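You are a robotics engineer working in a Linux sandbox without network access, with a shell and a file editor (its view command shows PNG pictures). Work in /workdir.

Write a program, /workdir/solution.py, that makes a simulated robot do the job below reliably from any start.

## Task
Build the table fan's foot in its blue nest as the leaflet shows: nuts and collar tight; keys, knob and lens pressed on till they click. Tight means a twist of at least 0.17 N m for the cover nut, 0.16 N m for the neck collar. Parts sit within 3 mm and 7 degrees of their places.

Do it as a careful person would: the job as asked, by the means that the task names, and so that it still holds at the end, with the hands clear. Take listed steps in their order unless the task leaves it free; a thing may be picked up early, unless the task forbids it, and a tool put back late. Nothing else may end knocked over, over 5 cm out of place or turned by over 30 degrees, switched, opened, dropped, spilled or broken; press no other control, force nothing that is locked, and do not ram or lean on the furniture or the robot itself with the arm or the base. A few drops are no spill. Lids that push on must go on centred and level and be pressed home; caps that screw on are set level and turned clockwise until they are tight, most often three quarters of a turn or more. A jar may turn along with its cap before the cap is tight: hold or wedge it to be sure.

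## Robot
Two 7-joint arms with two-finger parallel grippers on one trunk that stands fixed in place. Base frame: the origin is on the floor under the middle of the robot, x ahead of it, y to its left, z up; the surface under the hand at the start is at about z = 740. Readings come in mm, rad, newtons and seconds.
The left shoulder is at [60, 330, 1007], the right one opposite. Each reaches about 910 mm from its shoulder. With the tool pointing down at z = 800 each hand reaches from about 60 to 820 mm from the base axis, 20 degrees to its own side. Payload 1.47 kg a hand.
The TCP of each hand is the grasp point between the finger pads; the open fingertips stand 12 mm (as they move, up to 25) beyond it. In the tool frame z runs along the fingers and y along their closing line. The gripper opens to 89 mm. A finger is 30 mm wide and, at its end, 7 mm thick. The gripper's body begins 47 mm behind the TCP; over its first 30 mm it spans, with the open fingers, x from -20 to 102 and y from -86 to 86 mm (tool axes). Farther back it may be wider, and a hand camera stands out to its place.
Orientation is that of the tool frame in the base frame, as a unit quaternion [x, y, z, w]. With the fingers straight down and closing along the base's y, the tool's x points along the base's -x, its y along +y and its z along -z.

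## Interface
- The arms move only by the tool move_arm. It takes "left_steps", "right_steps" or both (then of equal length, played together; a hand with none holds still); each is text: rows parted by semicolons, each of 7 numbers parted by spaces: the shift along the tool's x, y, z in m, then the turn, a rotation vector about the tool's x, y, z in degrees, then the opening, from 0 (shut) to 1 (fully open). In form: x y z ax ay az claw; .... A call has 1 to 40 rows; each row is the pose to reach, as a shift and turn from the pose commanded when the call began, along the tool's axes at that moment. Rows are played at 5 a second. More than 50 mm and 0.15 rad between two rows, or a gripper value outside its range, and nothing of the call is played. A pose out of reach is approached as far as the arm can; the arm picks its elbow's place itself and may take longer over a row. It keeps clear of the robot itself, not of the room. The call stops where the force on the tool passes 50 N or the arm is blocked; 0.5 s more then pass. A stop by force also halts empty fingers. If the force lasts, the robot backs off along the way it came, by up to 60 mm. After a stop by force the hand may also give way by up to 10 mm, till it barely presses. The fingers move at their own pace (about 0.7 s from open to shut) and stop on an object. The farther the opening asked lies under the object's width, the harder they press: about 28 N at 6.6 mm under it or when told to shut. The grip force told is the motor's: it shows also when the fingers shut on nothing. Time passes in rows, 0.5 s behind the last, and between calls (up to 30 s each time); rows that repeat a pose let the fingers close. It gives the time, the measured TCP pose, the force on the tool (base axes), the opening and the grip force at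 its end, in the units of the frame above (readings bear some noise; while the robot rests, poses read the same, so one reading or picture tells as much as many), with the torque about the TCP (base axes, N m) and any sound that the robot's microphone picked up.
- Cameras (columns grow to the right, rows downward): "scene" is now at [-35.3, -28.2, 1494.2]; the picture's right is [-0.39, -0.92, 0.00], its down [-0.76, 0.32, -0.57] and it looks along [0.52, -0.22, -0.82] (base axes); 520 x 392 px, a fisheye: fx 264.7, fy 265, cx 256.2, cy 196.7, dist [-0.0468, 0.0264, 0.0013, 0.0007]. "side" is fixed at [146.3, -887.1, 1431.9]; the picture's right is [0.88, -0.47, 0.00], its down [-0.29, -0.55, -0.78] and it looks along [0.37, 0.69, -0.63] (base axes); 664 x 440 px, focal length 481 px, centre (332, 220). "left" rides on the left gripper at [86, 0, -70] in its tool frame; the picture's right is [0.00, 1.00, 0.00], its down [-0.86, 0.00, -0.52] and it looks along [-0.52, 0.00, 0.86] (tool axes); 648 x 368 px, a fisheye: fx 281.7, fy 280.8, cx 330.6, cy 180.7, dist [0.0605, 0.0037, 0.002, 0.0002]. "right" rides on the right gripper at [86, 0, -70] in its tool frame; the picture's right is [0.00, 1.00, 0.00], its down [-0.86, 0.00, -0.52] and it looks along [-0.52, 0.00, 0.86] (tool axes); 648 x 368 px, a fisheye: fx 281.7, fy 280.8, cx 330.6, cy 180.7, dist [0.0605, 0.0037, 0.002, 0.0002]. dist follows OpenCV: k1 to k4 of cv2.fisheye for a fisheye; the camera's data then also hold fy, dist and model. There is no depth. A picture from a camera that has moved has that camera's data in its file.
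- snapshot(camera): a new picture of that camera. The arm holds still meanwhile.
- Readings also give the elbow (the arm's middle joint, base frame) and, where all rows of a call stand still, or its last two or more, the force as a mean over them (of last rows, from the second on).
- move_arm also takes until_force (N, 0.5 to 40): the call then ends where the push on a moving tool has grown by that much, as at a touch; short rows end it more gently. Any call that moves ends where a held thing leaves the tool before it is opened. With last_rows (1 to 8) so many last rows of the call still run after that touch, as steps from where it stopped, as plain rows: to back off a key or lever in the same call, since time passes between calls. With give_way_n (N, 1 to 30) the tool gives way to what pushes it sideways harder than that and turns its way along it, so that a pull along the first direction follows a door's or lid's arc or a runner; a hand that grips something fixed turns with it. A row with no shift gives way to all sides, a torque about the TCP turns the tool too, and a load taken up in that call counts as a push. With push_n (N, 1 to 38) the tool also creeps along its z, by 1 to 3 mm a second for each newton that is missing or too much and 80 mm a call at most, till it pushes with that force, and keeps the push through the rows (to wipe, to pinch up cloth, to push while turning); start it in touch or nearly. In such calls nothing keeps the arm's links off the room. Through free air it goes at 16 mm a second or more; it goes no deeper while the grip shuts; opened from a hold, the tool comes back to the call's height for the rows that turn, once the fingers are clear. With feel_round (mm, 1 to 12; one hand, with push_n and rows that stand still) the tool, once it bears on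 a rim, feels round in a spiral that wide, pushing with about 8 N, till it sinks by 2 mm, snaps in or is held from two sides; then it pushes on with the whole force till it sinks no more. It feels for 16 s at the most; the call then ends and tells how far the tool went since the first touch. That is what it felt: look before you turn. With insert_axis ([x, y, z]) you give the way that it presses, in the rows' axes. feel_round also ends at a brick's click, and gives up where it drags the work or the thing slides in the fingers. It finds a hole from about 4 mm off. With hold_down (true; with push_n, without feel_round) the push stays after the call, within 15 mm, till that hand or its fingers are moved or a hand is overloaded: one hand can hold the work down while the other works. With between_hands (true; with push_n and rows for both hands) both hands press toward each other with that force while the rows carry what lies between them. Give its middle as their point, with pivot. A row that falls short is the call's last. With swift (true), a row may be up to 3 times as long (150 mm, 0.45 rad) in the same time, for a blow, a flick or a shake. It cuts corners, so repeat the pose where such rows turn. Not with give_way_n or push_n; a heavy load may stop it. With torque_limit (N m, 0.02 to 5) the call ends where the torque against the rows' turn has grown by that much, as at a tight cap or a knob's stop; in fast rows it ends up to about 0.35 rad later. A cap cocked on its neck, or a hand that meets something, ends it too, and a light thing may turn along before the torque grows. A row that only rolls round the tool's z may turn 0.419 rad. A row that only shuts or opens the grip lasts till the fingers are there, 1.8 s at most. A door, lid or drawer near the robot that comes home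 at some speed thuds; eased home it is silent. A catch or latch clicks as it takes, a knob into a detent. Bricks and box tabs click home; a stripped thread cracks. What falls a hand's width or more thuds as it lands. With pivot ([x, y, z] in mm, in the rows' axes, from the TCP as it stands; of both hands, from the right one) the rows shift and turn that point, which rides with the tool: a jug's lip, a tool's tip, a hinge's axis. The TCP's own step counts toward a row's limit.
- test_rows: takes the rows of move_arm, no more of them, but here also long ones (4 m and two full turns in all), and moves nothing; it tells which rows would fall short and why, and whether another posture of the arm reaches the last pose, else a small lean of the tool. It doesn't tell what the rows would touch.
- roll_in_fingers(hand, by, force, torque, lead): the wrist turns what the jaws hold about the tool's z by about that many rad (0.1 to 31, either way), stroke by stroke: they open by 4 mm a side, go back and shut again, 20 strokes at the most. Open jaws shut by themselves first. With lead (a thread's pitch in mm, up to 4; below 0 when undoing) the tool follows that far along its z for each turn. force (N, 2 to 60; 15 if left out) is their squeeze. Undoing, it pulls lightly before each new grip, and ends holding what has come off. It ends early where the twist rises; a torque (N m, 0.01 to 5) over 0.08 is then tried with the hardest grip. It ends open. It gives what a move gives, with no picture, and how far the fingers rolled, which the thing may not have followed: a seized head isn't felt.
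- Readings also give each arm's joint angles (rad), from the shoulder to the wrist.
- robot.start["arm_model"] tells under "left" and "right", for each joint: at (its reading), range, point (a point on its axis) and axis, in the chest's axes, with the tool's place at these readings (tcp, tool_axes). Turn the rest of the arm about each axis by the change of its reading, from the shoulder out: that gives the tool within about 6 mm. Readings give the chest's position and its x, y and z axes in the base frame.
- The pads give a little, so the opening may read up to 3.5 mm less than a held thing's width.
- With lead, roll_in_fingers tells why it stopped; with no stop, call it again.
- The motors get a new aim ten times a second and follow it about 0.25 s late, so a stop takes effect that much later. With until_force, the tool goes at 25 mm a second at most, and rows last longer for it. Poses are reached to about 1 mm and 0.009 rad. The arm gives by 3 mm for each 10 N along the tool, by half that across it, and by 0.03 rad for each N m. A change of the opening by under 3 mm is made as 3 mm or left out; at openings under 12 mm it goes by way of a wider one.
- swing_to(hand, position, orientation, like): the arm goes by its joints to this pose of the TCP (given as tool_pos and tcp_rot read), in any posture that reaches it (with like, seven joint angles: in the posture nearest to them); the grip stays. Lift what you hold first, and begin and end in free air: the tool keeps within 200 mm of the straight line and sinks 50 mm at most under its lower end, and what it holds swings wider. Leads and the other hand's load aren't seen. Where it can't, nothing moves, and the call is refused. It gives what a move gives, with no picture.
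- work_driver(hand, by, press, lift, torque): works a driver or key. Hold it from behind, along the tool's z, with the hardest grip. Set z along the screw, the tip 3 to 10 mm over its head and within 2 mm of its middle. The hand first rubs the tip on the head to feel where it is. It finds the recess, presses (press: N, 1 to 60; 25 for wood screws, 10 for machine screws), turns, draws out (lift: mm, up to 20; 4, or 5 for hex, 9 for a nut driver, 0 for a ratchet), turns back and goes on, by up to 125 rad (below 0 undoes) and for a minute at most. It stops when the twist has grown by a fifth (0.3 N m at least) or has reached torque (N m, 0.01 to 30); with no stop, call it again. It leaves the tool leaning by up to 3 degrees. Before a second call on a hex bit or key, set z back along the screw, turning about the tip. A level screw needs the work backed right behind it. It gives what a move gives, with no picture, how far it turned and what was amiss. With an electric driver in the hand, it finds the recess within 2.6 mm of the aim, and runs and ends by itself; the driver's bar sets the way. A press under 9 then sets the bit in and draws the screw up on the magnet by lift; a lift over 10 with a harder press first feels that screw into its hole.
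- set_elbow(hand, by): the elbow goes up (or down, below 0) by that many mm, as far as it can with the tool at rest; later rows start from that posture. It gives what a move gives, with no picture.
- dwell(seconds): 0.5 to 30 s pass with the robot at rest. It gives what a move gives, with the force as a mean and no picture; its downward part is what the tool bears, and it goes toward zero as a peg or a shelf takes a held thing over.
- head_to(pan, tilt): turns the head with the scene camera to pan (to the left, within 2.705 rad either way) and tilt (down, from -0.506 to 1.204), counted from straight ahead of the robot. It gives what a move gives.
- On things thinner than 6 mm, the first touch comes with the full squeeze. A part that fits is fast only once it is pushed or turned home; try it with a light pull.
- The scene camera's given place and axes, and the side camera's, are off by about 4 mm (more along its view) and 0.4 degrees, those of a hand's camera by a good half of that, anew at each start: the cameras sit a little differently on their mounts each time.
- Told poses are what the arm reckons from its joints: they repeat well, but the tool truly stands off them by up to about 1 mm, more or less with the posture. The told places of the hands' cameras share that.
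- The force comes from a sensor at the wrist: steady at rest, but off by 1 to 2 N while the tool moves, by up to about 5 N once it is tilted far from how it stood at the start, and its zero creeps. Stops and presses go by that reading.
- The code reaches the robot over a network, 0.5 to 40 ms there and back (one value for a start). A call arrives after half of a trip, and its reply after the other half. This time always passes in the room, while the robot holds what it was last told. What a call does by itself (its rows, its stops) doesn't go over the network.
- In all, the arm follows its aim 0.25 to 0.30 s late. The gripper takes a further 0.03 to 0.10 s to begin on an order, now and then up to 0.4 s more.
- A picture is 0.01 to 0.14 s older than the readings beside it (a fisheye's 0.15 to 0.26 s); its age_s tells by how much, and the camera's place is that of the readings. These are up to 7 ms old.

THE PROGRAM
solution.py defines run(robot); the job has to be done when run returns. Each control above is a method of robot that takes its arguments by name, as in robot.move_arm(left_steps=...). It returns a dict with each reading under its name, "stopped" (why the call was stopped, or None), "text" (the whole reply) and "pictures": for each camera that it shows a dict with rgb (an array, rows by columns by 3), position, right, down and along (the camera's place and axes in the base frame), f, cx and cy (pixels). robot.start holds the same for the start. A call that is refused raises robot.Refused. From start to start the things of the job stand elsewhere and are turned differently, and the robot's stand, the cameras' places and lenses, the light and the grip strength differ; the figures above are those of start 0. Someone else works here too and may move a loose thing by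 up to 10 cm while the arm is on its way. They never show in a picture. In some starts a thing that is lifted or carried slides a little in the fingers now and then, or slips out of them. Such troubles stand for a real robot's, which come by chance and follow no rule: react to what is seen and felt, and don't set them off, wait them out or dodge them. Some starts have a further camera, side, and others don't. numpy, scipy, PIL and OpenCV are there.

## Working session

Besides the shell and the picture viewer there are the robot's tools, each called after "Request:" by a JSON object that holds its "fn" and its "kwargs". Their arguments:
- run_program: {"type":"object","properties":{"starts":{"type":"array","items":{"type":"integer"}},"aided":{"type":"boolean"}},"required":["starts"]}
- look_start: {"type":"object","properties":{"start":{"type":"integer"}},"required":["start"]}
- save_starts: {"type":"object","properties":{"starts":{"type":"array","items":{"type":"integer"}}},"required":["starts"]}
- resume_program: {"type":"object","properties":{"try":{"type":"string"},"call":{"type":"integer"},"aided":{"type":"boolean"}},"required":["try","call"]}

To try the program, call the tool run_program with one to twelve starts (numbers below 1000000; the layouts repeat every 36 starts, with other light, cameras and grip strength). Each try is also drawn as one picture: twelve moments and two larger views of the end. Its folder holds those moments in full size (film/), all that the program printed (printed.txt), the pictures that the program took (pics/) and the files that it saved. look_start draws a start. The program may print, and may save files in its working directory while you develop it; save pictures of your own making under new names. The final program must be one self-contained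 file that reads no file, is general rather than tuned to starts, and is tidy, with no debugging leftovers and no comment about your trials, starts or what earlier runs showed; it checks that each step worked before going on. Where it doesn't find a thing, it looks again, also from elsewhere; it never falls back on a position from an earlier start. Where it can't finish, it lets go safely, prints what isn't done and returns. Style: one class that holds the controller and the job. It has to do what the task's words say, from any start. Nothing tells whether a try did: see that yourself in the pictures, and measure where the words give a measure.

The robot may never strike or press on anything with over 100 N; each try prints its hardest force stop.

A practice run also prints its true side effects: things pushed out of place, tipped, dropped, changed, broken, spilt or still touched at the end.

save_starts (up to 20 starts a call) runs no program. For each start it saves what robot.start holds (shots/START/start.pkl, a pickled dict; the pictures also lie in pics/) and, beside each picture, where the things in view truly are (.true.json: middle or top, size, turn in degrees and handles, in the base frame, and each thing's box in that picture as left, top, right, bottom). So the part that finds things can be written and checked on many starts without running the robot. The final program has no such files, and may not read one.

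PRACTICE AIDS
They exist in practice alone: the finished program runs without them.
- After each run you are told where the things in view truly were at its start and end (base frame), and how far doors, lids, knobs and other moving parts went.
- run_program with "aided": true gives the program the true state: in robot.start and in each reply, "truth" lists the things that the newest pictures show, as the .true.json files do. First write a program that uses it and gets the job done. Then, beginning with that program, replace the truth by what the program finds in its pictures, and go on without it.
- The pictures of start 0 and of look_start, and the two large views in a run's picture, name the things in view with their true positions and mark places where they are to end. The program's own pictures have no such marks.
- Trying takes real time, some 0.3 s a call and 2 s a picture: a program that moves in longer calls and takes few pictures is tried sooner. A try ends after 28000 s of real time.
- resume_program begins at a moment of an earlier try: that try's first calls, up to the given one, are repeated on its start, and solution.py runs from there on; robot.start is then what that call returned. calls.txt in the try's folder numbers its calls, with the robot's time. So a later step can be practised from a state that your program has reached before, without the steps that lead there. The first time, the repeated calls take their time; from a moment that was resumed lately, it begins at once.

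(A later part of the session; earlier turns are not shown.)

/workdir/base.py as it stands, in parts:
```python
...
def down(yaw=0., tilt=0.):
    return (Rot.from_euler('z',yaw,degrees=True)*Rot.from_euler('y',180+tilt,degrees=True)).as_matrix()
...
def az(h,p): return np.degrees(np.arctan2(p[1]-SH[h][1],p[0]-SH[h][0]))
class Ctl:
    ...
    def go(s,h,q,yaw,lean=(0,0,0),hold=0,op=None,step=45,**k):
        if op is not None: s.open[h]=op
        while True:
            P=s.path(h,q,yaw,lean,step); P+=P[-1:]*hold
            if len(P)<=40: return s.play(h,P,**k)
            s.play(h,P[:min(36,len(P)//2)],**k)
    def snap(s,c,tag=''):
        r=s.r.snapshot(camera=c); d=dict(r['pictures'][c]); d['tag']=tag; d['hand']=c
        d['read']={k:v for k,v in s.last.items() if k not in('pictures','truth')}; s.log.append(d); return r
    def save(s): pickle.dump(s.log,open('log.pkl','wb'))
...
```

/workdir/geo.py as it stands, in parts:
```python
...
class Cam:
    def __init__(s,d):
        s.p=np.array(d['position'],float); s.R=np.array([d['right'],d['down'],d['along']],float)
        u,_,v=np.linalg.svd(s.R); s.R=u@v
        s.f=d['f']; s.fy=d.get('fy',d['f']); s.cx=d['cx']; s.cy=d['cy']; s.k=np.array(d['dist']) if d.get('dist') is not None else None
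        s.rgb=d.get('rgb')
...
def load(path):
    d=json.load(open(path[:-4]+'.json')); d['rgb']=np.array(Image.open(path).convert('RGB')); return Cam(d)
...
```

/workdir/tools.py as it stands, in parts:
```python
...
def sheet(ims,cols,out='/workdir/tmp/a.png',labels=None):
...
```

```bash
cd /workdir; ls -la runs/005_start0 | head; head -34 runs/005_start0/printed.txt | cut -c1-150; grep -c REACH runs/005_start0/printed.txt
```

```text
total 54000
drwxr-xr-x 4 agent agent     4096 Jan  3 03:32 .
drwxr-xr-x 5 agent agent     4096 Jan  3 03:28 ..
-rw-r--r-- 1 agent agent     5127 Jan  1  1970 calls.txt
drwxr-xr-x 2 agent agent     4096 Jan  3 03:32 film
-rw-r--r-- 1 agent agent  1410496 Jan  1  1970 film.png
-rw-r--r-- 1 agent agent 53834024 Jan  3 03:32 log.pkl
drwxr-xr-x 2 agent agent     4096 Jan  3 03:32 pics
-rw-r--r-- 1 agent agent    11824 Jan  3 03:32 printed.txt
-rw-r--r-- 1 agent agent     4306 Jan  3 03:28 solution.py
swing left [ 379.9  520.1 1020. ] 120.67 [0.06 0.1 ] [-0.501, -0.356, -0.03, 2.244, -0.014, 1.257, -1.559] [0.0, -0.1, 0.3]
swing right [ 379.3 -520.3 1019.4] -120.41 [0.26 0.01] [-0.503, -0.356, -0.031, 2.244, -0.009, 1.255, -1.569] [-0.2, -0.5, 0.4]
base [ 549. -100.  860.] 0 right [ 551.6 -101.4  858.6] -0.23 [-0.23  0.12] [0.106, 0.384, 0.363, 1.892, -0.176, 0.899, -2.581] [-0.6, -0.5, -0.2]
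base [ 544.3 -111.3  860. ] -45 right [ 544.3 -111.1  860.8] -45.03 [-0.11  0.04] [0.188, 0.337, 0.257, 1.939, -0.11, 0.881, -1.855] [-0.3, 0.0, -0.1]
base [ 533. -116.  860.] -90 right [ 533.6 -115.5  860. ] -90.32 [-0.   -0.16] [0.278, 0.293, 0.157, 1.997, -0.063, 0.853, -1.096] [-0.1, -0.1, 0.6]
base [ 521.7 -111.3  860. ] -135 right [ 521.4 -112.2  859.2] -134.97 [-0.06 -0.15] [0.375, 0.264, 0.072, 2.037, -0.028, 0.84, -0.325] [-0.5, 0.1, 0.0
base [ 517. -100.  860.] -180 right [ 516.8 -100.2  860.2] -179.66 [0.23 0.12] [0.471, 0.267, -0.007, 2.028, 0.009, 0.846, 0.452] [-0.3, -0.2, 0.1]
base [521.7 -88.7 860. ] -225 right [521.7 -88.2 860.1] 134.82 [-0.11  0.04] [0.572, 0.297, -0.096, 1.986, 0.037, 0.86, 1.246] [-0.6, 0.1, -0.1]
base [533. -84. 860.] -270 right [533.  -83.9 859.6] 90.16 [0.08 0.08] [0.66, 0.339, -0.195, 1.936, 0.086, 0.876, 1.988] [-0.3, -0.2, 0.3]
base [ 575. -192.  855.] -270 right [ 574.2 -191.7  855.1] 90.16 [-0.    0.16] [0.496, 0.347, -0.253, 1.941, 0.113, 0.869, 1.751] [-0.6, 0.2, 0.3]
base [ 599. -168.  855.] -180 right [ 600.1 -168.4  856.1] 179.66 [-0.23 -0.23] [0.291, 0.428, 0.002, 1.806, -0.009, 0.904, 0.304] [-0.7, 0.0, 0.2]
base [ 575. -144.  855.] -90 right [ 574.6 -144.2  854.6] -89.92 [ 0.   -0.16] [0.099, 0.393, 0.274, 1.88, -0.136, 0.885, -1.133] [-0.1, 0.0, -0.1]
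base [ 551. -168.  855.] 0 right [ 551.  -168.2  854.6] -0.11 [-0.11  0.11] [-0.175, 0.335, 0.527, 2.005, -0.222, 0.859, -2.665] [0.0, -0.3, 0.0]
rep right [ 533.6 -100.6  860.7] -30.02 [-0.03 -0.11] [0.007, 0.346, 0.482, 1.962, -0.206, 0.881, -2.023] [-0.9, -0.2, 0.0]
rep right [532.3 -99.5 859.6] -29.8 [0. 0.] [0.007, 0.346, 0.483, 1.967, -0.206, 0.878, -2.023] [-0.4, -0.6, 0.0]
rep right [ 533.3 -100.1  860.7] -29.8 [0. 0.] [0.005, 0.346, 0.483, 1.963, -0.206, 0.88, -2.026] [-0.3, -0.2, 0.1]
rep right [ 533.6 -100.1  859.8] -30.27 [0.23 0.41] [0.003, 0.351, 0.483, 1.957, -0.199, 0.887, -2.023] [-0.4, -0.2, -0.4]
cover [ 570.  -377.5  880. ] -20 right [ 569.5 -377.   879.6] -19.92 [ 0.32 -0.17] [-0.421, 0.25, 0.346, 2.009, -0.101, 0.899, -2.815] [-0.6, 0.2, 0.3
cover [ 563.  -385.9  880. ] -60 right [ 562.8 -386.   879.7] -60.16 [-0.1   0.06] [-0.356, 0.227, 0.258, 2.032, -0.077, 0.894, -2.147] [-0.7, -0.6, 0
cover [ 552.2 -387.8  880. ] -100 right [ 552.1 -387.7  879.7] -99.98 [-0.18 -0.15] [-0.297, 0.19, 0.187, 2.077, -0.049, 0.876, -1.475] [-0.7, -0.2, -
cover [ 542.7 -382.3  880. ] -140 right [ 543.3 -383.   880.2] -140.12 [ 0.15 -0.07] [-0.236, 0.159, 0.129, 2.114, -0.023, 0.869, -0.789] [-0.4, 0.1, 
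cover [ 539. -372.  880.] -180 right [ 538.6 -371.6  881.1] -179.89 [-0.23 -0.  ] [-0.168, 0.14, 0.086, 2.133, -0.019, 0.869, -0.073] [-0.6, -0.4, 0.1
cover [ 542.7 -361.7  880. ] -220 right [ 543.  -361.9  879.2] 139.87 [-0.18  0.19] [-0.103, 0.155, 0.038, 2.117, -0.01, 0.871, 0.642] [-0.5, -0.3, 0.
cover [ 555. -356.  880.] -270 right [ 555.  -355.9  880.4] 90.16 [0.16 0.  ] [-0.024, 0.187, -0.03, 2.073, 0.009, 0.881, 1.508] [-0.9, -0.1, 0.1]
ring [ 427.  -581.5  810. ] -70.0 right [ 426.6 -581.4  810.1] -69.89 [-0.22  0.29] [-0.492, 0.178, -0.106, 2.328, 0.023, 0.641, -2.538] [-1.0, -0.4, 
ring [ 374.5 -557.   810. ] -160.0 right [ 374.2 -557.7  810.4] -159.72 [0.05 0.36] [-0.49, 0.019, -0.134, 2.532, 0.002, 0.595, -0.981] [-0.3, -0.3, -
ring [ 399.  -504.5  810. ] -250.0 right [ 398.7 -503.9  809.1] 109.95 [-0.03  0.16] [-0.497, 0.002, 0.024, 2.56, -0.003, 0.583, 0.752] [-0.9, 0.2, 0.
ring [ 448.5 -522.5  810. ] -330.0 right [ 447.7 -521.8  809.2] 29.91 [0.11 0.03] [-0.494, 0.145, 0.033, 2.374, -0.009, 0.623, 2.166] [0.1, -0.1, 0.3]
tube [ 420.4 -469.4  855. ] -50.0 right [ 420.5 -469.7  855.2] -49.8 [0.26 0.01] [-0.318, -0.098, -0.054, 2.503, -0.002, 0.738, -2.641] [-0.5, -0.6, 0
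tube [ 362.6 -464.4  855. ] -140.0 right [ 362.8 -464.8  854.5] -140.12 [-0.18 -0.19] [-0.469, -0.288, 0.054, 2.693, 0.021, 0.731, -1.131] [-0.4, -0.2
tube [ 367.6 -406.6  855. ] -230.0 right [ 368.  -406.3  855.3] 129.95 [-0.05 -0.1 ] [-0.637, -0.37, 0.412, 2.731, 0.209, 0.761, 0.471] [-0.3, -0.1, 0
tube [ 420.4 -406.6  855. ] -310.0 right [ 419.9 -406.5  855. ] 49.9 [0.16 0.2 ] [-0.871, -0.199, 0.665, 2.562, 0.182, 0.747, 1.922] [-0.6, -0.1, 0.1]
collar [ 453.5 -292.5  810. ] -30.0 right [ 453.9 -292.1  810.1] -30.27 [0. 0.] [-0.278, 0.042, 0.372, 2.508, -0.03, 0.593, -2.494] [-0.6, 0.0, 0.1]
collar [ 397.5 -307.5  810. ] -120.0 right [ 397.5 -307.9  810.2] -120.0 [0.04 0.16] [-0.489, -0.157, 0.576, 2.705, 0.161, 0.576, -1.1] [-0.4, -0.2, 0
0
```

```bash
cd /workdir; cat > fitlib.py <<'E'
import numpy as np, cv2, pickle
from types import SimpleNamespace as NS
from scipy.spatial.transform import Rotation as Rot
def make_view(pic):
    u,_,v=np.linalg.svd(np.array([pic['right'],pic['down'],pic['along']],float))
    return NS(rgb=pic['rgb'],smooth=cv2.GaussianBlur(pic['rgb'].astype(np.float32),(0,0),.7),origin=np.array(pic['position'],float),axes=u@v,
      focal=np.array([pic['f'],pic.get('fy',pic['f'])]),centre=np.array([pic['cx'],pic['cy']]),dist=np.array(pic['dist']),hand=pic.get('hand'),tag=pic.get('tag'),read=pic.get('read'))
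def remount(view,m):
    v=NS(**vars(view)); v.origin=view.origin+m[:3]@view.axes; v.axes=Rot.from_rotvec(m[3:6],degrees=True).as_matrix()@view.axes
    if len(m)>6: v.centre=view.centre+m[6:8]; v.focal=view.focal*(1+m[8]/100)
    return v
def project(view,P):
    q=(P-view.origin)@view.axes.T; r=np.hypot(q[...,0],q[...,1])+1e-9; t=np.arctan2(r,q[...,2])
    return q[...,:2]*(t*np.polyval([*view.dist[::-1],1],t*t)/r)[...,None]*view.focal+view.centre
def solid(x,y,lx,ly,z0,z1,r=0,hole=False,edges='tbv'): return NS(at=np.array([x,y],float),half=np.array([lx,ly])/2,r=r,z0=z0,z1=z1,hole=hole,edges=edges)
def cyl(x,y,d,z0,z1,**k): return solid(x,y,d,d,z0,z1,d/2,**k)
def sdf(s,xy):
    d=np.abs(xy-s.at)-s.half+s.r
    return np.hypot(*np.moveaxis(np.maximum(d,0),-1,0))+np.minimum(d.max(-1),0)-s.r
def inside(S,P,m=.3):
    out=np.zeros(P.shape[:-1],bool)
    for s in S:
        d=sdf(s,P[...,:2])
        if s.hole: out&=~((d<m)&(P[...,2]>s.z0-m)&(P[...,2]<s.z1+m))
        else: out|=(d<-m)&(P[...,2]>s.z0)&(P[...,2]<s.z1-m)
    return out
def outline(s,ref,gap):
    P=[];T=[];c=s.half-s.r;c0=ref.half-ref.r
    for k,sg in enumerate(([1,1],[-1,1],[-1,-1],[1,-1])):
        n=int(round(ref.r*np.pi/2/gap)) if ref.r>1.5 else 0
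        if n:
            a=(k+(np.arange(n)+.5)/n)*np.pi/2; N=np.c_[np.cos(a),np.sin(a)]; P.append(c*sg+s.r*N); T.append(N)
        N=np.array([[0,1],[-1,0],[0,-1],[1,0]][k],float); n=int(max(0,2*c0[k%2]-1.5)/gap)
        if n:
            t=((np.arange(n)+.5)/n*2-1)*(c[k%2]-.75); P.append(N*s.half+t[:,None]*np.abs(N[::-1])); T.append(np.tile(N,(n,1)))
    N=np.vstack(T); return np.vstack(P)+s.at,N
def edges(S,eye,ref=None,gap=1.5):
    P=[];T=[];I=[]
    for i,(s,s0) in enumerate(zip(S,ref or S)):
        xy,N=outline(s,s0,gap); t=np.c_[-N[:,1],N[:,0],np.zeros(len(N))]
        for e,z in(('t',s.z1),('b',s.z0)):
            if e in s.edges: P.append(np.c_[xy,np.full(len(xy),z)]); T.append(t); I+=[i]*len(t)
        n=int((s0.z1-s0.z0-2)/gap)
        if 'v' in s.edges and not s.hole and n>0:
            if (s0.half==s0.r).all():
                d=eye[:2]-s.at; L=np.hypot(*d); a=np.arctan2(d[1],d[0])+np.array([1,-1])*np.arccos(min(s.r/L,1)); C=s.at+s.r*np.c_[np.cos(a),np.sin(a)]
            elif s0.r<=1.5: C=s.at+(s.half-.3*s.r)*np.array([[1,1],[-1,1],[-1,-1],[1,-1]])
            else: C=[]
            for c in C:
                P.append(np.c_[np.tile(c,(n,1)),s.z0+1+(s.z1-s.z0-2)*(np.arange(n)+.5)/n]); T.append(np.tile([0,0,1.],(n,1))); I+=[i]*n
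    return np.vstack(P),np.vstack(T),np.array(I)
def visible(S,P,eye):
    d=eye-P; d/=np.linalg.norm(d,axis=1)[:,None]
    return ~inside(S,P[:,None]+d[:,None]*np.geomspace(.8,90,40)[None,:,None],.15).any(1)
def offsets(view,uv,n,reach):
    t=np.arange(-reach-1,reach+1.01,.5); tan=n[:,::-1]*[-1,1]
    G=(uv[:,None]+t[None,:,None]*n[:,None]); S=0
    for k in(-1.2,0,1.2):
        g=(G+k*tan[:,None]).astype(np.float32); S=S+cv2.remap(view.smooth,g[...,0],g[...,1],cv2.INTER_LINEAR)/3
    g=np.linalg.norm(S[:,2:]-S[:,:-2],axis=2); t=t[1:-1]
    pk=(g[:,1:-1]>=g[:,2:])&(g[:,1:-1]>g[:,:-2])
    sc=np.sqrt(g[:,1:-1])*pk*np.exp(-t[1:-1]**2/(reach**2)); k=sc.argmax(1)+1; i=np.arange(len(k))
    a,b,c=g[i,k-1],g[i,k],g[i,k+1]
    return t[k]+.25*(a-c)/np.minimum(a-2*b+c,-1e-6)*pk.any(1),b*pk.any(1)
def frame(x,y,z,yaw): return Rot.from_euler('z',yaw,degrees=True).as_matrix(),np.array([x,y,z])
def clear(view,uv):
    u,v=uv[:,0],uv[:,1]
    return (v>4)&(v<340)&(np.hypot(u-view.centre[0],v-view.centre[1])<290)&~((v>215)&(abs(u-330)>90))
def adjust(build,p0,free,reaches=(6,4,3,2,2,2),prior=None,gap=1.5):
    """build(p)->list of (view,solids,(R,t))"""
    p=dict(p0); keys=list(free); ref=build(p0)
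    for reach in reaches:
        obs=[]
        for (v,S,(R,t)),(_,S0,_) in zip(build(p),ref):
            eye=(v.origin-t)@R; P,T,I=edges(S,eye,S0,gap); ok=visible(S,P,eye); W=P@R.T+t; uv=project(v,W); ok&=clear(v,uv)
            d=project(v,W+.1*T@R.T)-uv; L=np.hypot(*d.T); ok&=L>.05; n=(d/(L[:,None]+1e-9))[:,::-1]*[-1,1]
            if not ok.any(): obs.append((ok,uv[ok],n[ok],np.zeros(0),I[ok])); continue
            o,g=offsets(v,uv[ok],n[ok],reach); obs.append((ok,uv[ok]+o[:,None]*n[ok],n[ok],np.clip((g-2)/12,0,1),I[ok]))
        def res(p):
            return [((project(v,edges(S,(v.origin-t)@R,S0,gap)[0][ok]@R.T+t)-q)*n).sum(1) for (v,S,(R,t)),(_,S0,_),(ok,q,n,_,_) in zip(build(p),ref,obs)]
        r=np.concatenate(res(p)); w0=np.concatenate([o[3] for o in obs])
        J=np.array([(np.concatenate(res({**p,k:p[k]+.01}))-r)/.01 for k in keys]).T; d=np.zeros(len(keys))
        for _ in range(6):
            w=w0/(1+((r+J@d)/(reach/5))**2); H=J.T@(J*w[:,None])+np.eye(len(keys))*.05; d=-np.linalg.solve(H,J.T@(w*r))
        for k,x in zip(keys,d): p[k]+=x
    return p,res(p),obs,dict(zip(keys,.3*np.sqrt(np.diag(np.linalg.inv(H)))))
def draw(v,S,F,zoom=3,pad=12,g=.6):
    R,t=F; eye=(v.origin-t)@R; P,T,I=edges(S,eye,gap=1.); uv=project(v,P[visible(S,P,eye)]@R.T+t)
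    lo=np.clip(uv.min(0)-pad,0,[640,360]).astype(int); hi=np.clip(uv.max(0)+pad,8,[648,368]).astype(int)
    m=(255*(cv2.resize(v.rgb[lo[1]:hi[1],lo[0]:hi[0]],None,fx=zoom,fy=zoom,interpolation=cv2.INTER_CUBIC)/255.)**g).astype(np.uint8)
    q=np.round((uv-lo+.5)*zoom-.5).astype(int); q=q[(q>=0).all(1)&(q[:,0]<m.shape[1])&(q[:,1]<m.shape[0])]; m[q[:,1],q[:,0]]=(255,0,255)
    return m
E
cat > m1.py <<'E'
from fitlib import *; from tools import sheet
V=[make_view(p) for p in pickle.load(open('runs/005_start0/log.pkl','rb'))]
B=[v for v in V if v.tag=='base']
p=dict(x=533,y=-101,z=740,yaw=-90,nl=224,nw=164,nh=12,il=201.5,iw=141.5,fl=246,fw=160,fh=3,ph=6,wall=2.5,
 cx=0,cy=42,cl=45.5,cw=27.5,ch=13,tx=-54,ty=-3,tl=43.5,tw=21.5,th=13,sx=-35,sy=-40,sl=102,sw=31.5,sh=13,mx=65,my=-34,ml=48,mw=48,mh=13,lx=9,ly=0,lo=20,li=13,lh=18,ux=68,uy=36,ud=6,ut=54,ub=40,qx=117.5,qy=75,qd=7)
for h in 'lr':
    for i in range(9): p[h+str(i)]=0.
p.update(dx=0,dy=0,dz=0,dyaw=0)
def model(p):
    q=NS(**p); S=[solid(0,0,q.fl,q.fw,0,q.fh,edges=''),solid(0,0,q.nl,q.nw,0,q.nh,edges='t'),solid(0,0,q.il,q.iw,q.ph,q.nh,hole=True,edges='t')]
    for k in 'ctsm':
        S+=[solid(p[k+'x'],p[k+'y'],p[k+'l'],p[k+'w'],q.ph,p[k+'h'],edges='t'),solid(p[k+'x'],p[k+'y'],p[k+'l']-2*q.wall,p[k+'w']-2*q.wall,q.ph,p[k+'h'],hole=True,edges='t')]
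    S+=[cyl(q.lx,q.ly,q.lo,q.ph,q.lh,edges='t'),cyl(q.lx,q.ly,q.li,q.ph,q.lh,hole=True,edges='t')]
    for s in(1,-1): S+=[cyl(s*q.ux,q.uy,q.ud,q.ub,q.ut,edges='v')]+[cyl(s*q.qx,t*q.qy,q.qd,q.fh,q.fh+.5,edges='t') for t in(1,-1)]
    return S
def build(p):
    S=model(p); out=[]
    for v in B:
        h=v.hand[0]; l=h=='l'
        out.append((remount(v,np.array([p[h+str(i)] for i in range(9)])),S,frame(p['x']+l*p['dx'],p['y']+l*p['dy'],p['z']+l*p['dz'],p['yaw']+l*p['dyaw'])))
    return out
if __name__=='__main__':
    cam=[h+str(i) for h in 'lr' for i in range(6)]+['x','y','yaw','dx','dy','dyaw']
    p,r,obs,sd=adjust(build,p,cam,(10,8,6,4,3),gap=3)
    print({k:round(p[k],2) for k in cam})
    geo=[k for k in p if k not in cam and k not in('z','dz','nh','fl','fw','ph','ut','ub') and not k[-1].isdigit()]
    p,r,obs,sd=adjust(build,p,cam+geo,(4,3,2,2,2),gap=3)
    print({k:round(float(p[k]),2) for k in cam+geo}); print([round(np.median(abs(x)),2) for x in r])
    pickle.dump(p,open('tmp/pbase.pkl','wb'))
    b=build(p); sheet([draw(*b[i],zoom=2) for i in(0,2,7,8,12,14)],2)
E
time python3 m1.py
```

```text
{'l0': np.float64(2.57), 'l1': np.float64(-3.93), 'l2': np.float64(2.62), 'l3': np.float64(0.15), 'l4': np.float64(0.28), 'l5': np.float64(-0.24), 'r0': np.float64(0.13), 'r1': np.float64(0.27), 'r2': np.float64(1.76), 'r3': np.float64(0.07), 'r4': np.float64(0.21), 'r5': np.float64(-0.27), 'x': np.float64(534.26), 'y': np.float64(-101.71), 'yaw': np.float64(-90.29), 'dx': np.float64(-0.23), 'dy': np.float64(1.17), 'dyaw': np.float64(0.79)}
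{'l0': 2.19, 'l1': -2.19, 'l2': 2.94, 'l3': -0.28, 'l4': 0.33, 'l5': -0.46, 'r0': -0.21, 'r1': 0.76, 'r2': 1.5, 'r3': -0.02, 'r4': 0.12, 'r5': -0.2, 'x': 534.86, 'y': -101.84, 'yaw': -90.3, 'dx': 0.48, 'dy': 1.12, 'dyaw': 0.3, 'nl': 223.5, 'nw': 164.24, 'il': 202.25, 'iw': 142.37, 'fh': 4.31, 'wall': 2.0, 'cx': -0.08, 'cy': 39.37, 'cl': 45.52, 'cw': 26.11, 'ch': 16.61, 'tx': -52.75, 'ty': -5.15, 'tl': 42.8, 'tw': 20.8, 'th': 16.95, 'sx': -35.12, 'sy': -40.72, 'sl': 101.42, 'sw': 29.52, 'sh': 14.84, 'mx': 63.66, 'my': -34.6, 'ml': 47.99, 'mw': 45.78, 'mh': 15.41, 'lx': 8.22, 'ly': -2.79, 'lo': 19.57, 'li': 13.09, 'lh': 17.82, 'ux': 68.38, 'uy': 35.26, 'ud': 4.44, 'qx': 116.46, 'qy': 75.54, 'qd': 5.5}
[np.float64(0.38), np.float64(0.36), np.float64(0.82), np.float64(0.73), np.float64(0.31), np.float64(0.66), np.float64(0.61), np.float64(1.04), np.float64(0.47), np.float64(0.93), np.float64(0.42), np.float64(0.69), np.float64(0.38), np.float64(0.31), np.float64(0.56), np.float64(0.35)]
real	0m21.504s
user	0m21.306s
sys	0m0.524s
```

View /workdir/tmp/a.png

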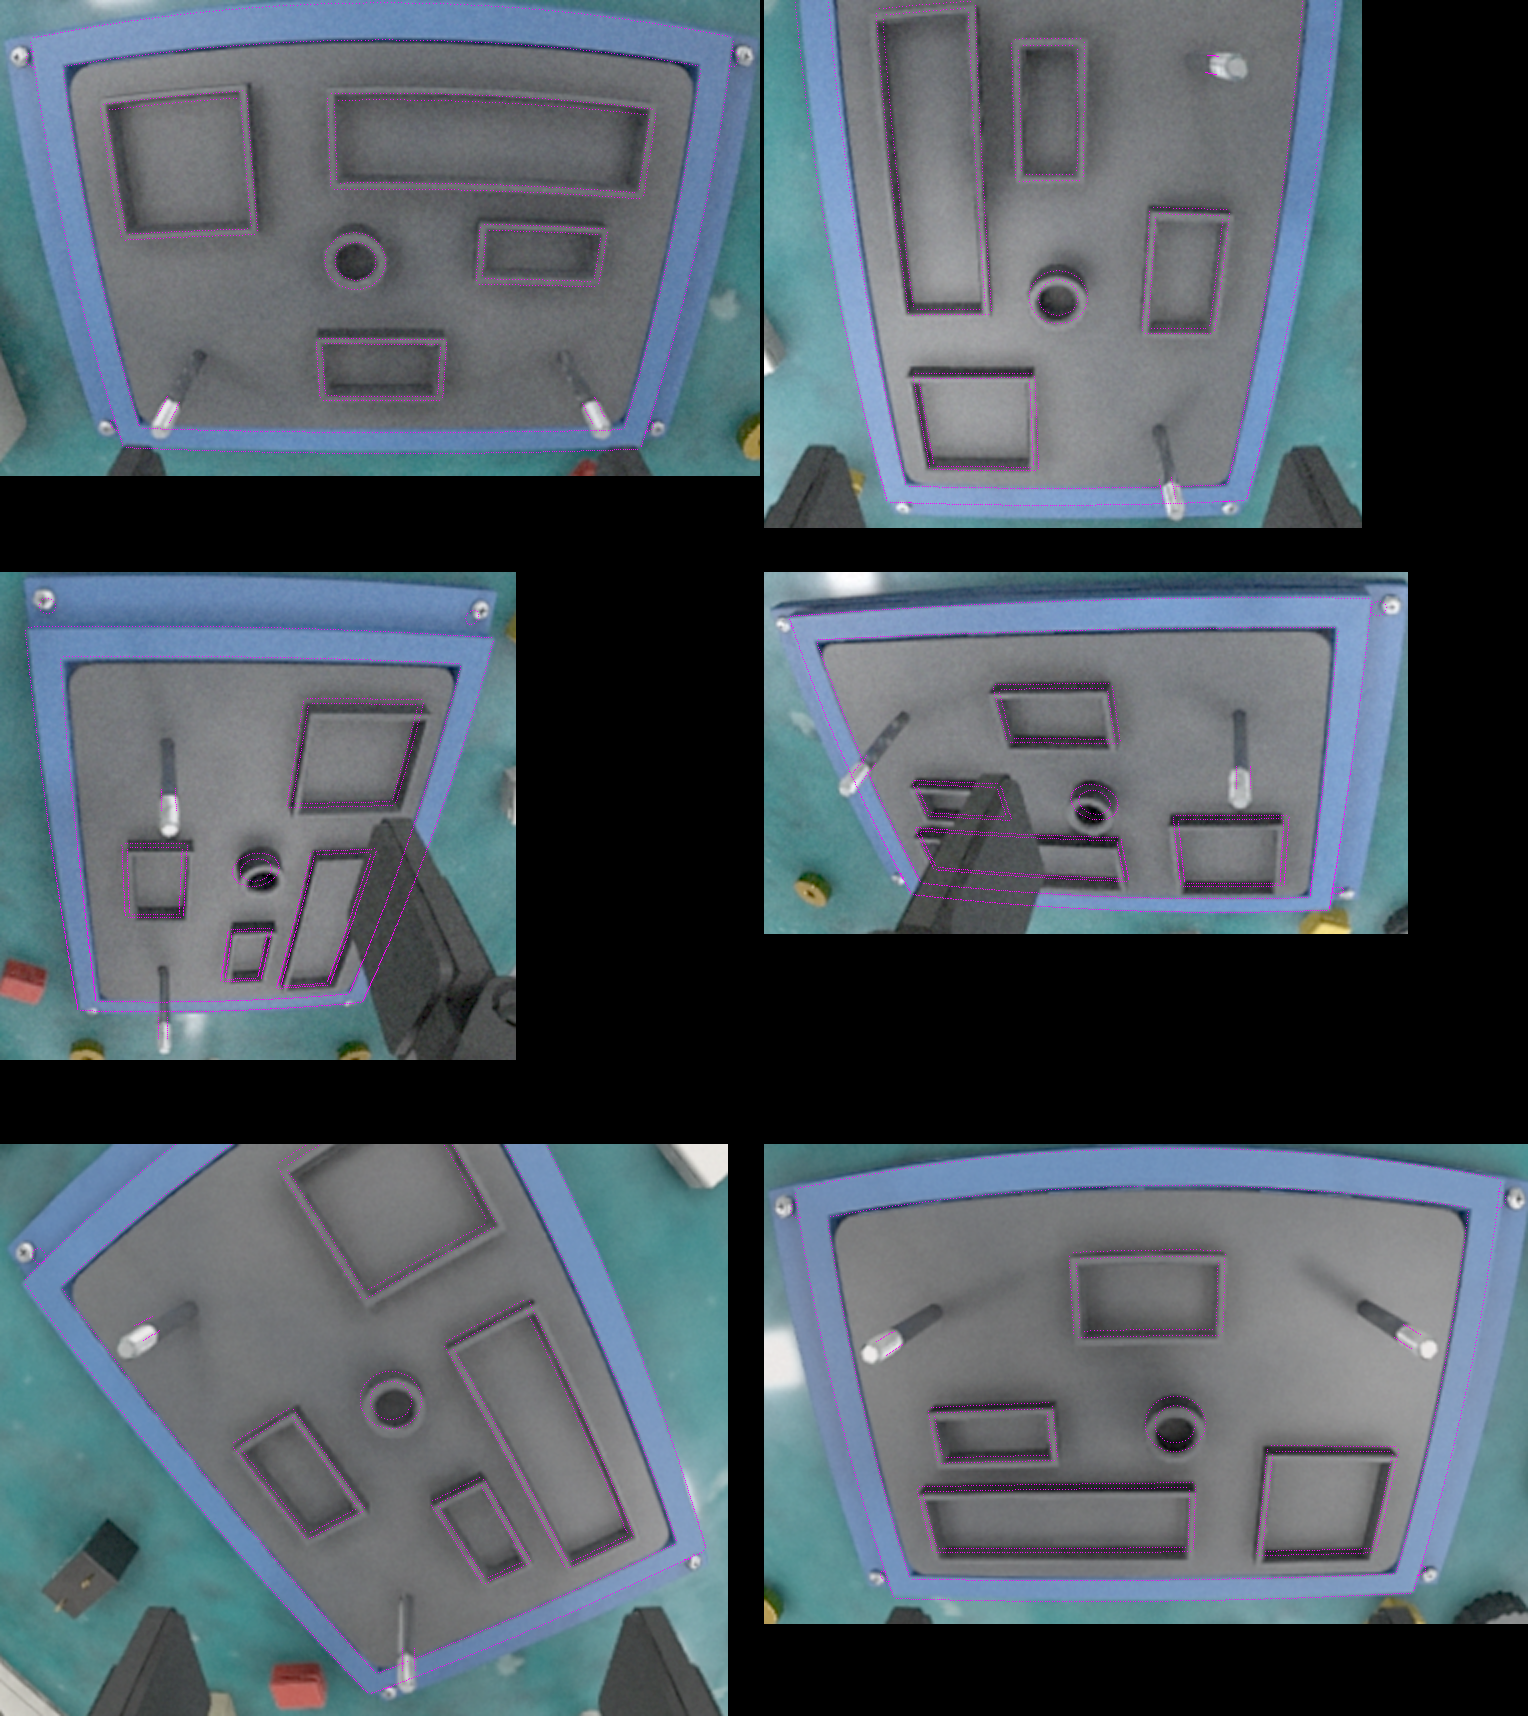

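```bash
cd /workdir; python3 - <<'E'
s=open('fitlib.py').read()
s=s.replace("hole=False,edges='tbv'): return NS(","hole=False,edges='tbv',pol=None): return NS(pol=pol,")
s=s.replace("def offsets(view,uv,n,reach):","def offsets(view,uv,n,reach,pol):")
s=s.replace("g=np.linalg.norm(S[:,2:]-S[:,:-2],axis=2); t=t[1:-1]","D=S[:,2:]-S[:,:-2]; g=np.where(pol.any(1)[:,None],np.maximum(0,(D*pol[:,None]).sum(2)),np.linalg.norm(D,axis=2)); t=t[1:-1]")
s=s.replace("o,g=offsets(v,uv[ok],n[ok],reach);","pol=np.array([s.pol if s.pol is not None else (0,0,0) for s in S],float)[I]; o,g=offsets(v,uv[ok],n[ok],reach,pol[ok]);")
s=s.replace("T.append(np.tile([0,0,1.],(n,1)))","T.append(np.tile([0,0,np.sign((c-s.at)[0]*(eye[:2]-s.at)[1]-(c-s.at)[1]*(eye[:2]-s.at)[0])],(n,1)))")
s=s.replace("[:,::-1]*[-1,1]\n            if","[:,::-1]*[1,-1]\n            if")
open('fitlib.py','w').write(s)
s=open('m1.py').read()
s=s.replace("ch=13","ch=19").replace("th=13","th=19").replace("sh=13","sh=19").replace("mh=13","mh=19").replace("lh=18","lh=24").replace("ut=54,ub=40","ut=64,ub=52").replace("cy=42","cy=39.5").replace("ty=-3","ty=-5").replace("ly=0","ly=-2").replace("lx=9","lx=8").replace("tx=-54","tx=-53").replace("mx=65","mx=63.5").replace("ph=6","ph=10").replace("ml=48,mw=48","ml=46.5,mw=46.5").replace("sl=102,sw=31.5","sl=99,sw=30.5").replace("cl=45.5,cw=27.5","cl=44.5,cw=26.5").replace("tl=43.5,tw=21.5","tl=42.5,tw=20.5")
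s=s.replace("q.nw,0,q.nh,edges='t')","q.nw,0,q.nh,edges='t',pol=(0,0,1.5))").replace("q.nh,hole=True,edges='t')","q.nh,hole=True,edges='t',pol=(0,0,-1.5))")
s=s.replace("'h'],edges='t')","'h'],edges='t',pol=(1,1,1))").replace("'h'],hole=True,edges='t')","'h'],hole=True,edges='t',pol=(-1,-1,-1))").replace("q.lh,edges='t')","q.lh,edges='t',pol=(1,1,1))").replace("q.lh,hole=True,edges='t')","q.lh,hole=True,edges='t',pol=(-1,-1,-1))").replace("edges='v')","edges='vt',pol=(1,1,1))").replace("q.fh+.5,edges='t')","q.fh+.5,edges='t',pol=(1,1,0))")
s=s.replace("'ph','ut','ub')","'ph','ub')").replace("(4,3,2,2,2)","(4,4,3,3,2,2,2)").replace("print({k:round(p[k],2) for k in cam})","").replace("round(np.median(abs(x)),2)","round(float(np.median(abs(x))),2)")
open('m1.py','w').write(s)
E
time python3 m1.py
```

```text
{'l0': 55.32, 'l1': 20.03, 'l2': 16.62, 'l3': -0.09, 'l4': 26.12, 'l5': -43.32, 'r0': 0.2, 'r1': 1.3, 'r2': 1.25, 'r3': -0.13, 'r4': 0.26, 'r5': -0.36, 'x': 534.8, 'y': -101.78, 'yaw': -90.5, 'dx': -0.91, 'dy': -0.96, 'dyaw': -49.64, 'nl': 223.82, 'nw': 164.45, 'il': 202.59, 'iw': 142.36, 'fh': 7.06, 'wall': 2.1, 'cx': -0.02, 'cy': 37.81, 'cl': 44.54, 'cw': 26.58, 'ch': 21.31, 'tx': -52.0, 'ty': -6.1, 'tl': 42.59, 'tw': 20.62, 'th': 20.83, 'sx': -34.0, 'sy': -41.9, 'sl': 98.44, 'sw': 30.67, 'sh': 20.83, 'mx': 61.59, 'my': -35.83, 'ml': 46.49, 'mw': 46.59, 'mh': 21.35, 'lx': 7.84, 'ly': -4.0, 'lo': 19.09, 'li': 12.67, 'lh': 24.8, 'ux': 67.45, 'uy': 35.92, 'ud': 3.64, 'ut': 61.06, 'qx': 120.39, 'qy': 76.83, 'qd': 6.29}
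[0.69, 0.39, 1.29, 0.47, 0.24, 0.64, 0.47, 0.77, 0.45, 0.88, 0.24, 0.48, 0.47, 0.74, 0.31, 0.24]
real	0m26.618s
user	0m26.577s
sys	0m0.347s
```

```bash
cd /workdir; python3 - <<'E'
s=open('m1.py').read()
i=s.index("p=dict(x="); j=s.index("for h in 'lr':")
s=s[:i]+"""p=dict(x=534.8,y=-101.8,z=740,yaw=-90,nl=224,nw=164,nh=14,il=202,iw=142,fl=246,fw=160,fh=6,ph=14,wall=2.2,
 cx=0,cy=38,cl=44.5,cw=26.5,ch=21,tx=-52,ty=-6,tl=42.5,tw=20.5,th=21,sx=-34,sy=-42,sl=98.5,sw=30.5,sh=21,mx=62,my=-36,ml=46.5,mw=46.5,mh=21,lx=8,ly=-4,lo=19,li=13,lh=25,ux=68,uy=36,ud=6,ut=66,ub=55,qx=118,qy=76,qd=6.5)
"""+s[j:]
s=s.replace("'dz','nh',","'dz',").replace("(10,8,6,4,3)","(6,6,5,4,3)")
s=s.replace("sheet([draw(*b[i],zoom=2) for i in(0,2,7,8,12,14)],2)","sheet([draw(*b[i],zoom=2) for i in(2,7,9,12)],2)")
open('m1.py','w').write(s)
E
time python3 m1.py
```

```text
{'l0': 59.57, 'l1': 25.19, 'l2': 19.07, 'l3': -0.05, 'l4': 29.2, 'l5': -48.51, 'r0': 0.2, 'r1': 1.64, 'r2': 0.71, 'r3': -0.13, 'r4': 0.26, 'r5': -0.37, 'x': 534.8, 'y': -101.79, 'yaw': -90.5, 'dx': -1.0, 'dy': -0.98, 'dyaw': -55.65, 'nl': 223.85, 'nw': 164.43, 'nh': 12.62, 'il': 202.63, 'iw': 142.35, 'fh': 7.66, 'wall': 2.1, 'cx': -0.03, 'cy': 37.8, 'cl': 44.54, 'cw': 26.56, 'ch': 21.93, 'tx': -52.0, 'ty': -6.09, 'tl': 42.56, 'tw': 20.61, 'th': 21.52, 'sx': -34.03, 'sy': -41.88, 'sl': 98.4, 'sw': 30.66, 'sh': 21.49, 'mx': 61.57, 'my': -35.83, 'ml': 46.49, 'mw': 46.58, 'mh': 21.99, 'lx': 7.81, 'ly': -3.96, 'lo': 19.09, 'li': 12.67, 'lh': 25.47, 'ux': 67.49, 'uy': 35.94, 'ud': 3.71, 'ut': 61.71, 'qx': 120.42, 'qy': 76.83, 'qd': 6.27}
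[0.69, 0.39, 1.29, 0.47, 0.24, 0.65, 0.48, 0.74, 0.46, 0.88, 0.25, 0.59, 0.44, 0.62, 0.32, 0.27]
real	0m26.229s
user	0m26.273s
sys	0m0.406s
```

View /workdir/tmp/a.png

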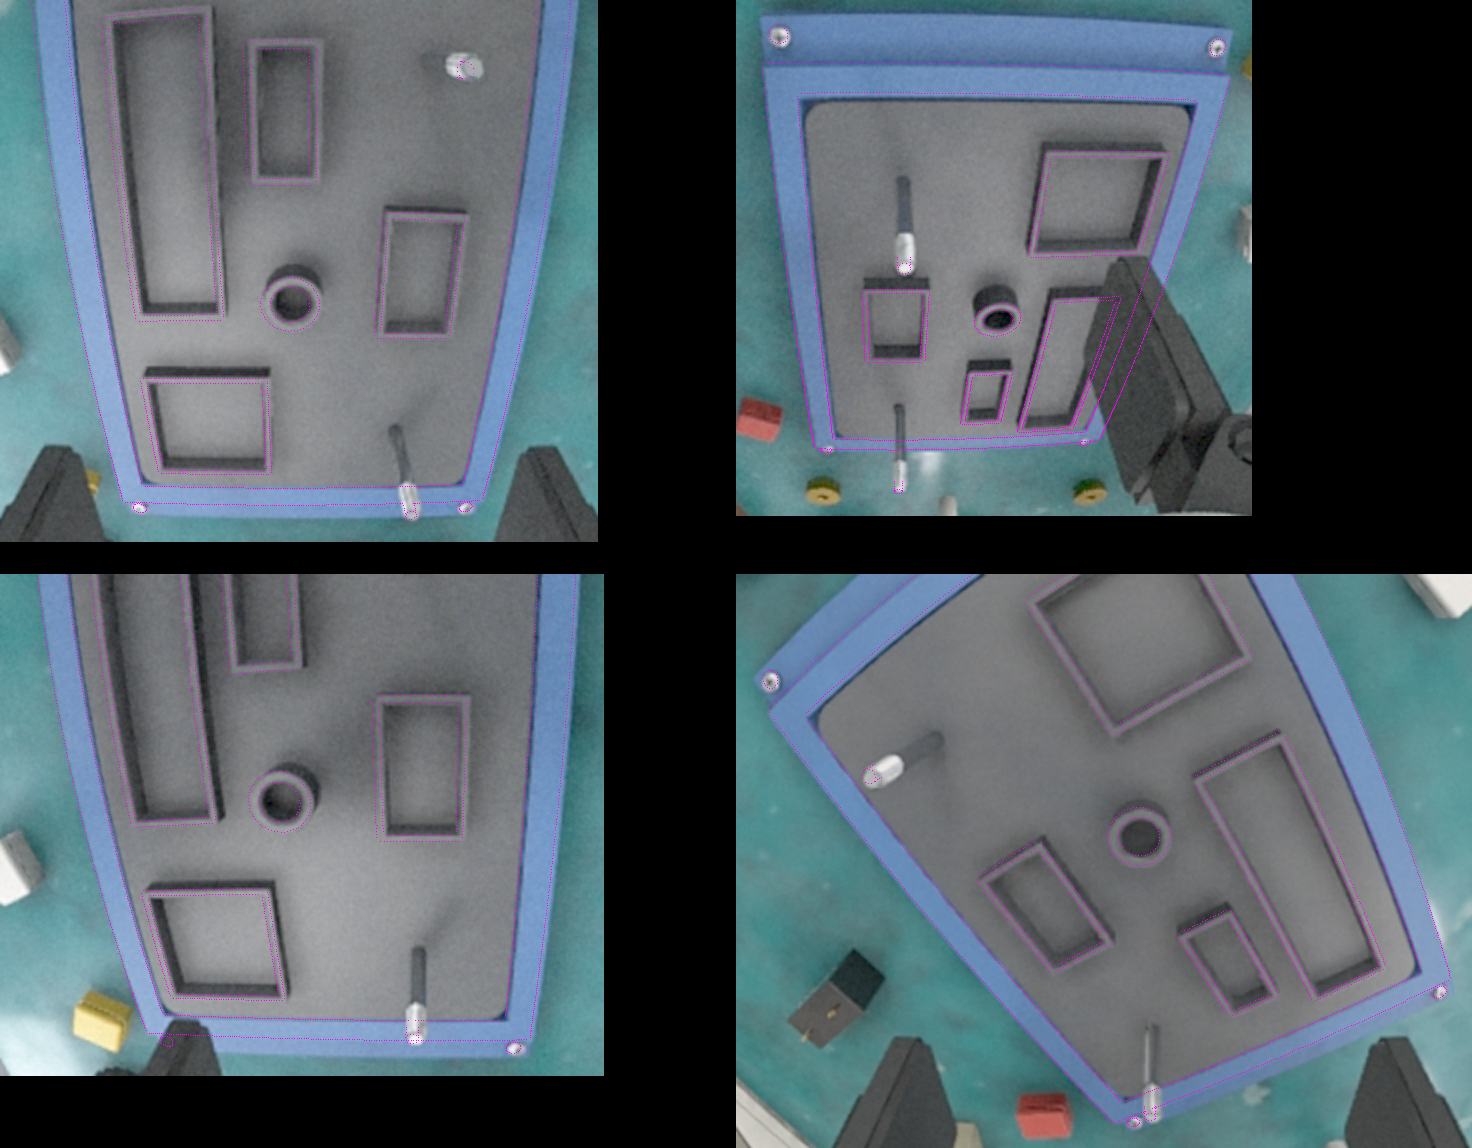

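```bash
cd /workdir; python3 - <<'E'
s=open('m1.py').read()
s=s.replace("nh=14","nh=17").replace("ut=66,ub=55","ut=63,ub=53").replace("qx=118,qy=76","qx=120,qy=77").replace("ph=14","ph=15").replace("h=21","h=21.5")
s=s.replace("q.nh,hole=True,edges='t',pol=(0,0,-1.5))]","q.nh,hole=True,edges=''),solid(0,0,q.pl,q.pw,0,q.ph,r=10,edges='t',pol=(1,0,0))]").replace("fl=246","pl=200,pw=140,fl=246")
s=s.replace("'dx','dy','dyaw']","'dx','dy']").replace("'z','dz','fl','fw','ph','ub')","'z','dz','dyaw','il','iw','fl','fw','ub')")
s=s.replace("    b=build(p);","""    for i,v in enumerate(B):
        vv,S,F=build(p)[i]
        q,r,_,_=adjust(lambda q:[(vv,S,frame(q['x'],q['y'],q['z'],q['yaw']))],dict(x=F[1][0],y=F[1][1],z=740,yaw=p['yaw']),['x','y','z','yaw'],(3,2,2))
        print(v.hand,np.round(list(q.values()),2),np.median(abs(r[0])).round(2),v.read[v.hand+'_joint angles'])
    b=build(p);""")
open('m1.py','w').write(s)
E
time python3 m1.py
```

```text
{'l0': 2.81, 'l1': -2.3, 'l2': 1.32, 'l3': -0.05, 'l4': 0.62, 'l5': -0.89, 'r0': 0.29, 'r1': 2.11, 'r2': -0.02, 'r3': -0.13, 'r4': 0.29, 'r5': -0.38, 'x': 534.81, 'y': -101.76, 'yaw': -90.51, 'dx': 0.74, 'dy': 1.0, 'nl': 223.83, 'nw': 164.48, 'nh': 13.47, 'pl': 199.11, 'pw': 139.17, 'fh': 8.35, 'ph': 13.55, 'wall': 2.11, 'cx': -0.0, 'cy': 37.87, 'cl': 44.53, 'cw': 26.57, 'ch': 22.87, 'tx': -51.94, 'ty': -6.07, 'tl': 42.52, 'tw': 20.66, 'th': 22.43, 'sx': -33.97, 'sy': -41.9, 'sl': 98.27, 'sw': 30.74, 'sh': 22.47, 'mx': 61.58, 'my': -35.85, 'ml': 46.54, 'mw': 46.58, 'mh': 22.88, 'lx': 7.81, 'ly': -3.95, 'lo': 19.07, 'li': 12.64, 'lh': 26.33, 'ux': 67.51, 'uy': 35.96, 'ud': 3.77, 'ut': 62.54, 'qx': 120.59, 'qy': 76.89, 'qd': 6.22}
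[0.72, 0.37, 1.31, 0.46, 0.24, 0.6, 0.46, 0.83, 0.5, 0.86, 0.24, 1.88, 0.26, 0.21, 0.36, 0.2]
right [ 534.23 -101.87  739.67  -90.51] 0.22 [0.106, 0.384, 0.363, 1.892, -0.176, 0.899, -2.581]
right [ 534.87 -101.68  740.62  -90.6 ] 0.18 [0.188, 0.337, 0.257, 1.939, -0.11, 0.881, -1.855]
right [ 535.96 -101.09  741.14  -90.99] 0.19 [0.278, 0.293, 0.157, 1.997, -0.063, 0.853, -1.096]
right [ 534.47 -101.59  740.09  -90.77] 0.12 [0.375, 0.264, 0.072, 2.037, -0.028, 0.84, -0.325]
right [ 534.9  -101.85  739.94  -90.53] 0.19 [0.471, 0.267, -0.007, 2.028, 0.009, 0.846, 0.452]
right [ 534.05 -101.59  739.81  -90.79] 0.16 [0.572, 0.297, -0.096, 1.986, 0.037, 0.86, 1.246]
right [ 535.04 -102.4   740.04  -90.64] 0.22 [0.66, 0.339, -0.195, 1.936, 0.086, 0.876, 1.988]
right [ 534.08 -100.35  739.    -90.31] 0.28 [0.496, 0.347, -0.253, 1.941, 0.113, 0.869, 1.751]
right [ 535.14 -101.28  740.38  -90.23] 0.3 [0.291, 0.428, 0.002, 1.806, -0.009, 0.904, 0.304]
right [ 535.92 -101.68  741.02  -90.44] 0.14 [0.099, 0.393, 0.274, 1.88, -0.136, 0.885, -1.133]
right [ 534.76 -101.8   740.12  -90.44] 0.18 [-0.175, 0.335, 0.527, 2.005, -0.222, 0.859, -2.665]
left [ 533.56 -101.06  739.38  -90.82] 0.22 [0.382, 0.791, 0.517, 1.299, -0.394, 1.154, -2.211]
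left [ 535.5  -100.56  740.49  -90.46] 0.17 [0.466, 0.695, 0.342, 1.403, -0.244, 1.086, -1.243]
left [ 535.56 -100.55  740.15  -90.26] 0.17 [0.604, 0.628, 0.164, 1.484, -0.11, 1.037, -0.253]
left [ 535.88 -100.92  740.22  -90.73] 0.24 [0.766, 0.635, -0.014, 1.461, 0.01, 1.045, 0.745]
left [ 535.36 -100.83  739.71  -90.62] 0.13 [0.899, 0.703, -0.195, 1.36, 0.145, 1.093, 1.731]
real	0m32.970s
user	0m32.127s
sys	0m0.364s
```

```bash
cd /workdir; cat base.py > solution.py; cat >> solution.py <<'E'
def run(robot):
    c=Ctl(robot)
    h='right'; p=[380,-520,1020]; a=np.radians(az(h,p))
    c.last=robot.swing_to(hand=h,position=p,orientation=list(Rot.from_matrix(down(az(h,p)-90)).as_quat()),like=[a,-.4,0,2.2,0,1.2,-1.57])
    c.go('left',[380,450,1020],90)
    c.go(h,[533,-116,860],-90); c.snap(h,'arrive')
    for i in range(2): c.last=robot.dwell(seconds=1); c.snap(h,'dwell')
    def mv(t): c.last=robot.move_arm(right_steps=t)
    for i in range(3): mv('0 0 0 0 0 0 1'); c.snap(h,'zero')
    for i in range(3):
        mv('0.03 0 0 0 0 0 1;0 0 0 0 0 0 1'); c.snap(h,'xback'); c.last=robot.dwell(seconds=1); c.snap(h,'dwell')
    for i in range(3):
        mv('0 0.03 0 0 0 0 1;0 0 0 0 0 0 1;0 0 0 0 0 0 1;0 0 0 0 0 0 1'); c.snap(h,'yback hold')
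    for i in range(3):
        mv('0 0 -0.03 0 0 0 1;0 0 0 0 0 0 1;0 0 0 0 0 0 1;0 0 0 0 0 0 1'); c.snap(h,'zback hold')
    for i in range(3):
        mv('0 0 -0.002 0 0 0 1'); mv('0 0 0.002 0 0 0 1'); c.snap(h,'z2')
    for i in range(4):
        mv('0.0003 0 0 0 0 0 1'); c.snap(h,'x+.3')
    c.save()
E
cat > m2.py <<'E'
from m1 import *
import sys,glob
p=pickle.load(open('tmp/pbase.pkl','rb')); S=model(p)
V=[make_view(p) for p in pickle.load(open(glob.glob(f'runs/{sys.argv[1]}*/log.pkl')[0],'rb'))]
np.set_printoptions(suppress=True,linewidth=200)
m0=np.array([p['r'+str(i)] for i in range(6)]); F=frame(p['x'],p['y'],740,p['yaw']); first=None
for v in V:
    q,r,_,_=adjust(lambda q:[(remount(v,np.array(list(q.values()))),S,F)],{i:m0[i] for i in range(6)},range(6),(5,3,2,2),gap=2)
    w=remount(v,np.array(list(q.values()))); told=remount(v,m0)
    if first is None: first=told
    f=lambda w:np.r_[w.origin+np.array([0,-38.5,104])@w.axes-(first.origin+np.array([0,-38.5,104])@first.axes),Rot.from_matrix(w.axes.T@first.axes).as_rotvec(degrees=True)].round(2)
    print('%-10s'%v.tag,'told',f(told),'seen',f(w),v.read['right_tool_pos'],v.read['time_s'])
E
```

```text
(no output)
```

Request:
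{"fn": "run_program", "kwargs": {"starts": [0]}}

```text
start 0: the program ran to its end; ended at 39 s after 55 calls; force stops 0; side effects: none; picture: runs/006_start0/film.png
truly, at the start (base frame, mm): iron weight middle [523.0, 175.0, 750.0], turned -124.0 degrees; iron weight middle [609.0, 160.0, 750.0], turned -4.0 degrees; run capacitor middle [685.0, -110.0, 756.0], turned 7.0 degrees; terminal block middle [373.0, 51.0, 749.0], turned 143.0 degrees; speed switch middle [698.0, 136.0, 764.0], turned -76.0 degrees; clockwork timer middle [721.0, -2.0, 766.0], turned 58.0 degrees; pilot lamp middle [536.0, 108.0, 763.0], turned -107.0 degrees; top cover middle [555.0, -372.0, 770.0], turned -90.0 degrees; trim ring middle [413.0, -543.0, 744.0], turned 177.0 degrees; neck tube middle [394.0, -438.0, 775.0], turned 173.0 degrees; cover nut middle [620.0, 82.0, 746.0], turned -110.0 degrees; cover nut middle [435.0, 98.0, 746.0], turned 125.0 degrees; piano key middle [650.0, -2.0, 747.0], turned -113.0 degrees; piano key middle [404.0, -135.0, 747.0], turned -162.0 degrees; piano key middle [424.0, -213.0, 747.0], turned -116.0 degrees; piano key middle [420.0, -378.0, 747.0], turned -168.0 degrees
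truly, at the end (base frame, mm): iron weight middle [523.0, 175.0, 750.0], turned -124.0 degrees; iron weight middle [609.0, 160.0, 750.0], turned -4.0 degrees; run capacitor middle [685.0, -110.0, 756.0], turned 7.0 degrees; terminal block middle [373.0, 51.0, 749.0], turned 143.0 degrees; speed switch middle [698.0, 136.0, 764.0], turned -76.0 degrees; clockwork timer middle [721.0, -2.0, 766.0], turned 58.0 degrees; pilot lamp middle [536.0, 108.0, 763.0], turned -107.0 degrees; top cover middle [555.0, -372.0, 770.0], turned -90.0 degrees; trim ring middle [413.0, -543.0, 744.0], turned 177.0 degrees; neck tube middle [394.0, -438.0, 775.0], turned 173.0 degrees; cover nut middle [620.0, 82.0, 746.0], turned -110.0 degrees; cover nut middle [435.0, 98.0, 746.0], turned 125.0 degrees; piano key middle [650.0, -2.0, 747.0], turned -113.0 degrees; piano key middle [404.0, -135.0, 747.0], turned -162.0 degrees; piano key middle [424.0, -213.0, 747.0], turned -116.0 degrees; piano key middle [420.0, -378.0, 747.0], turned -168.0 degrees
```

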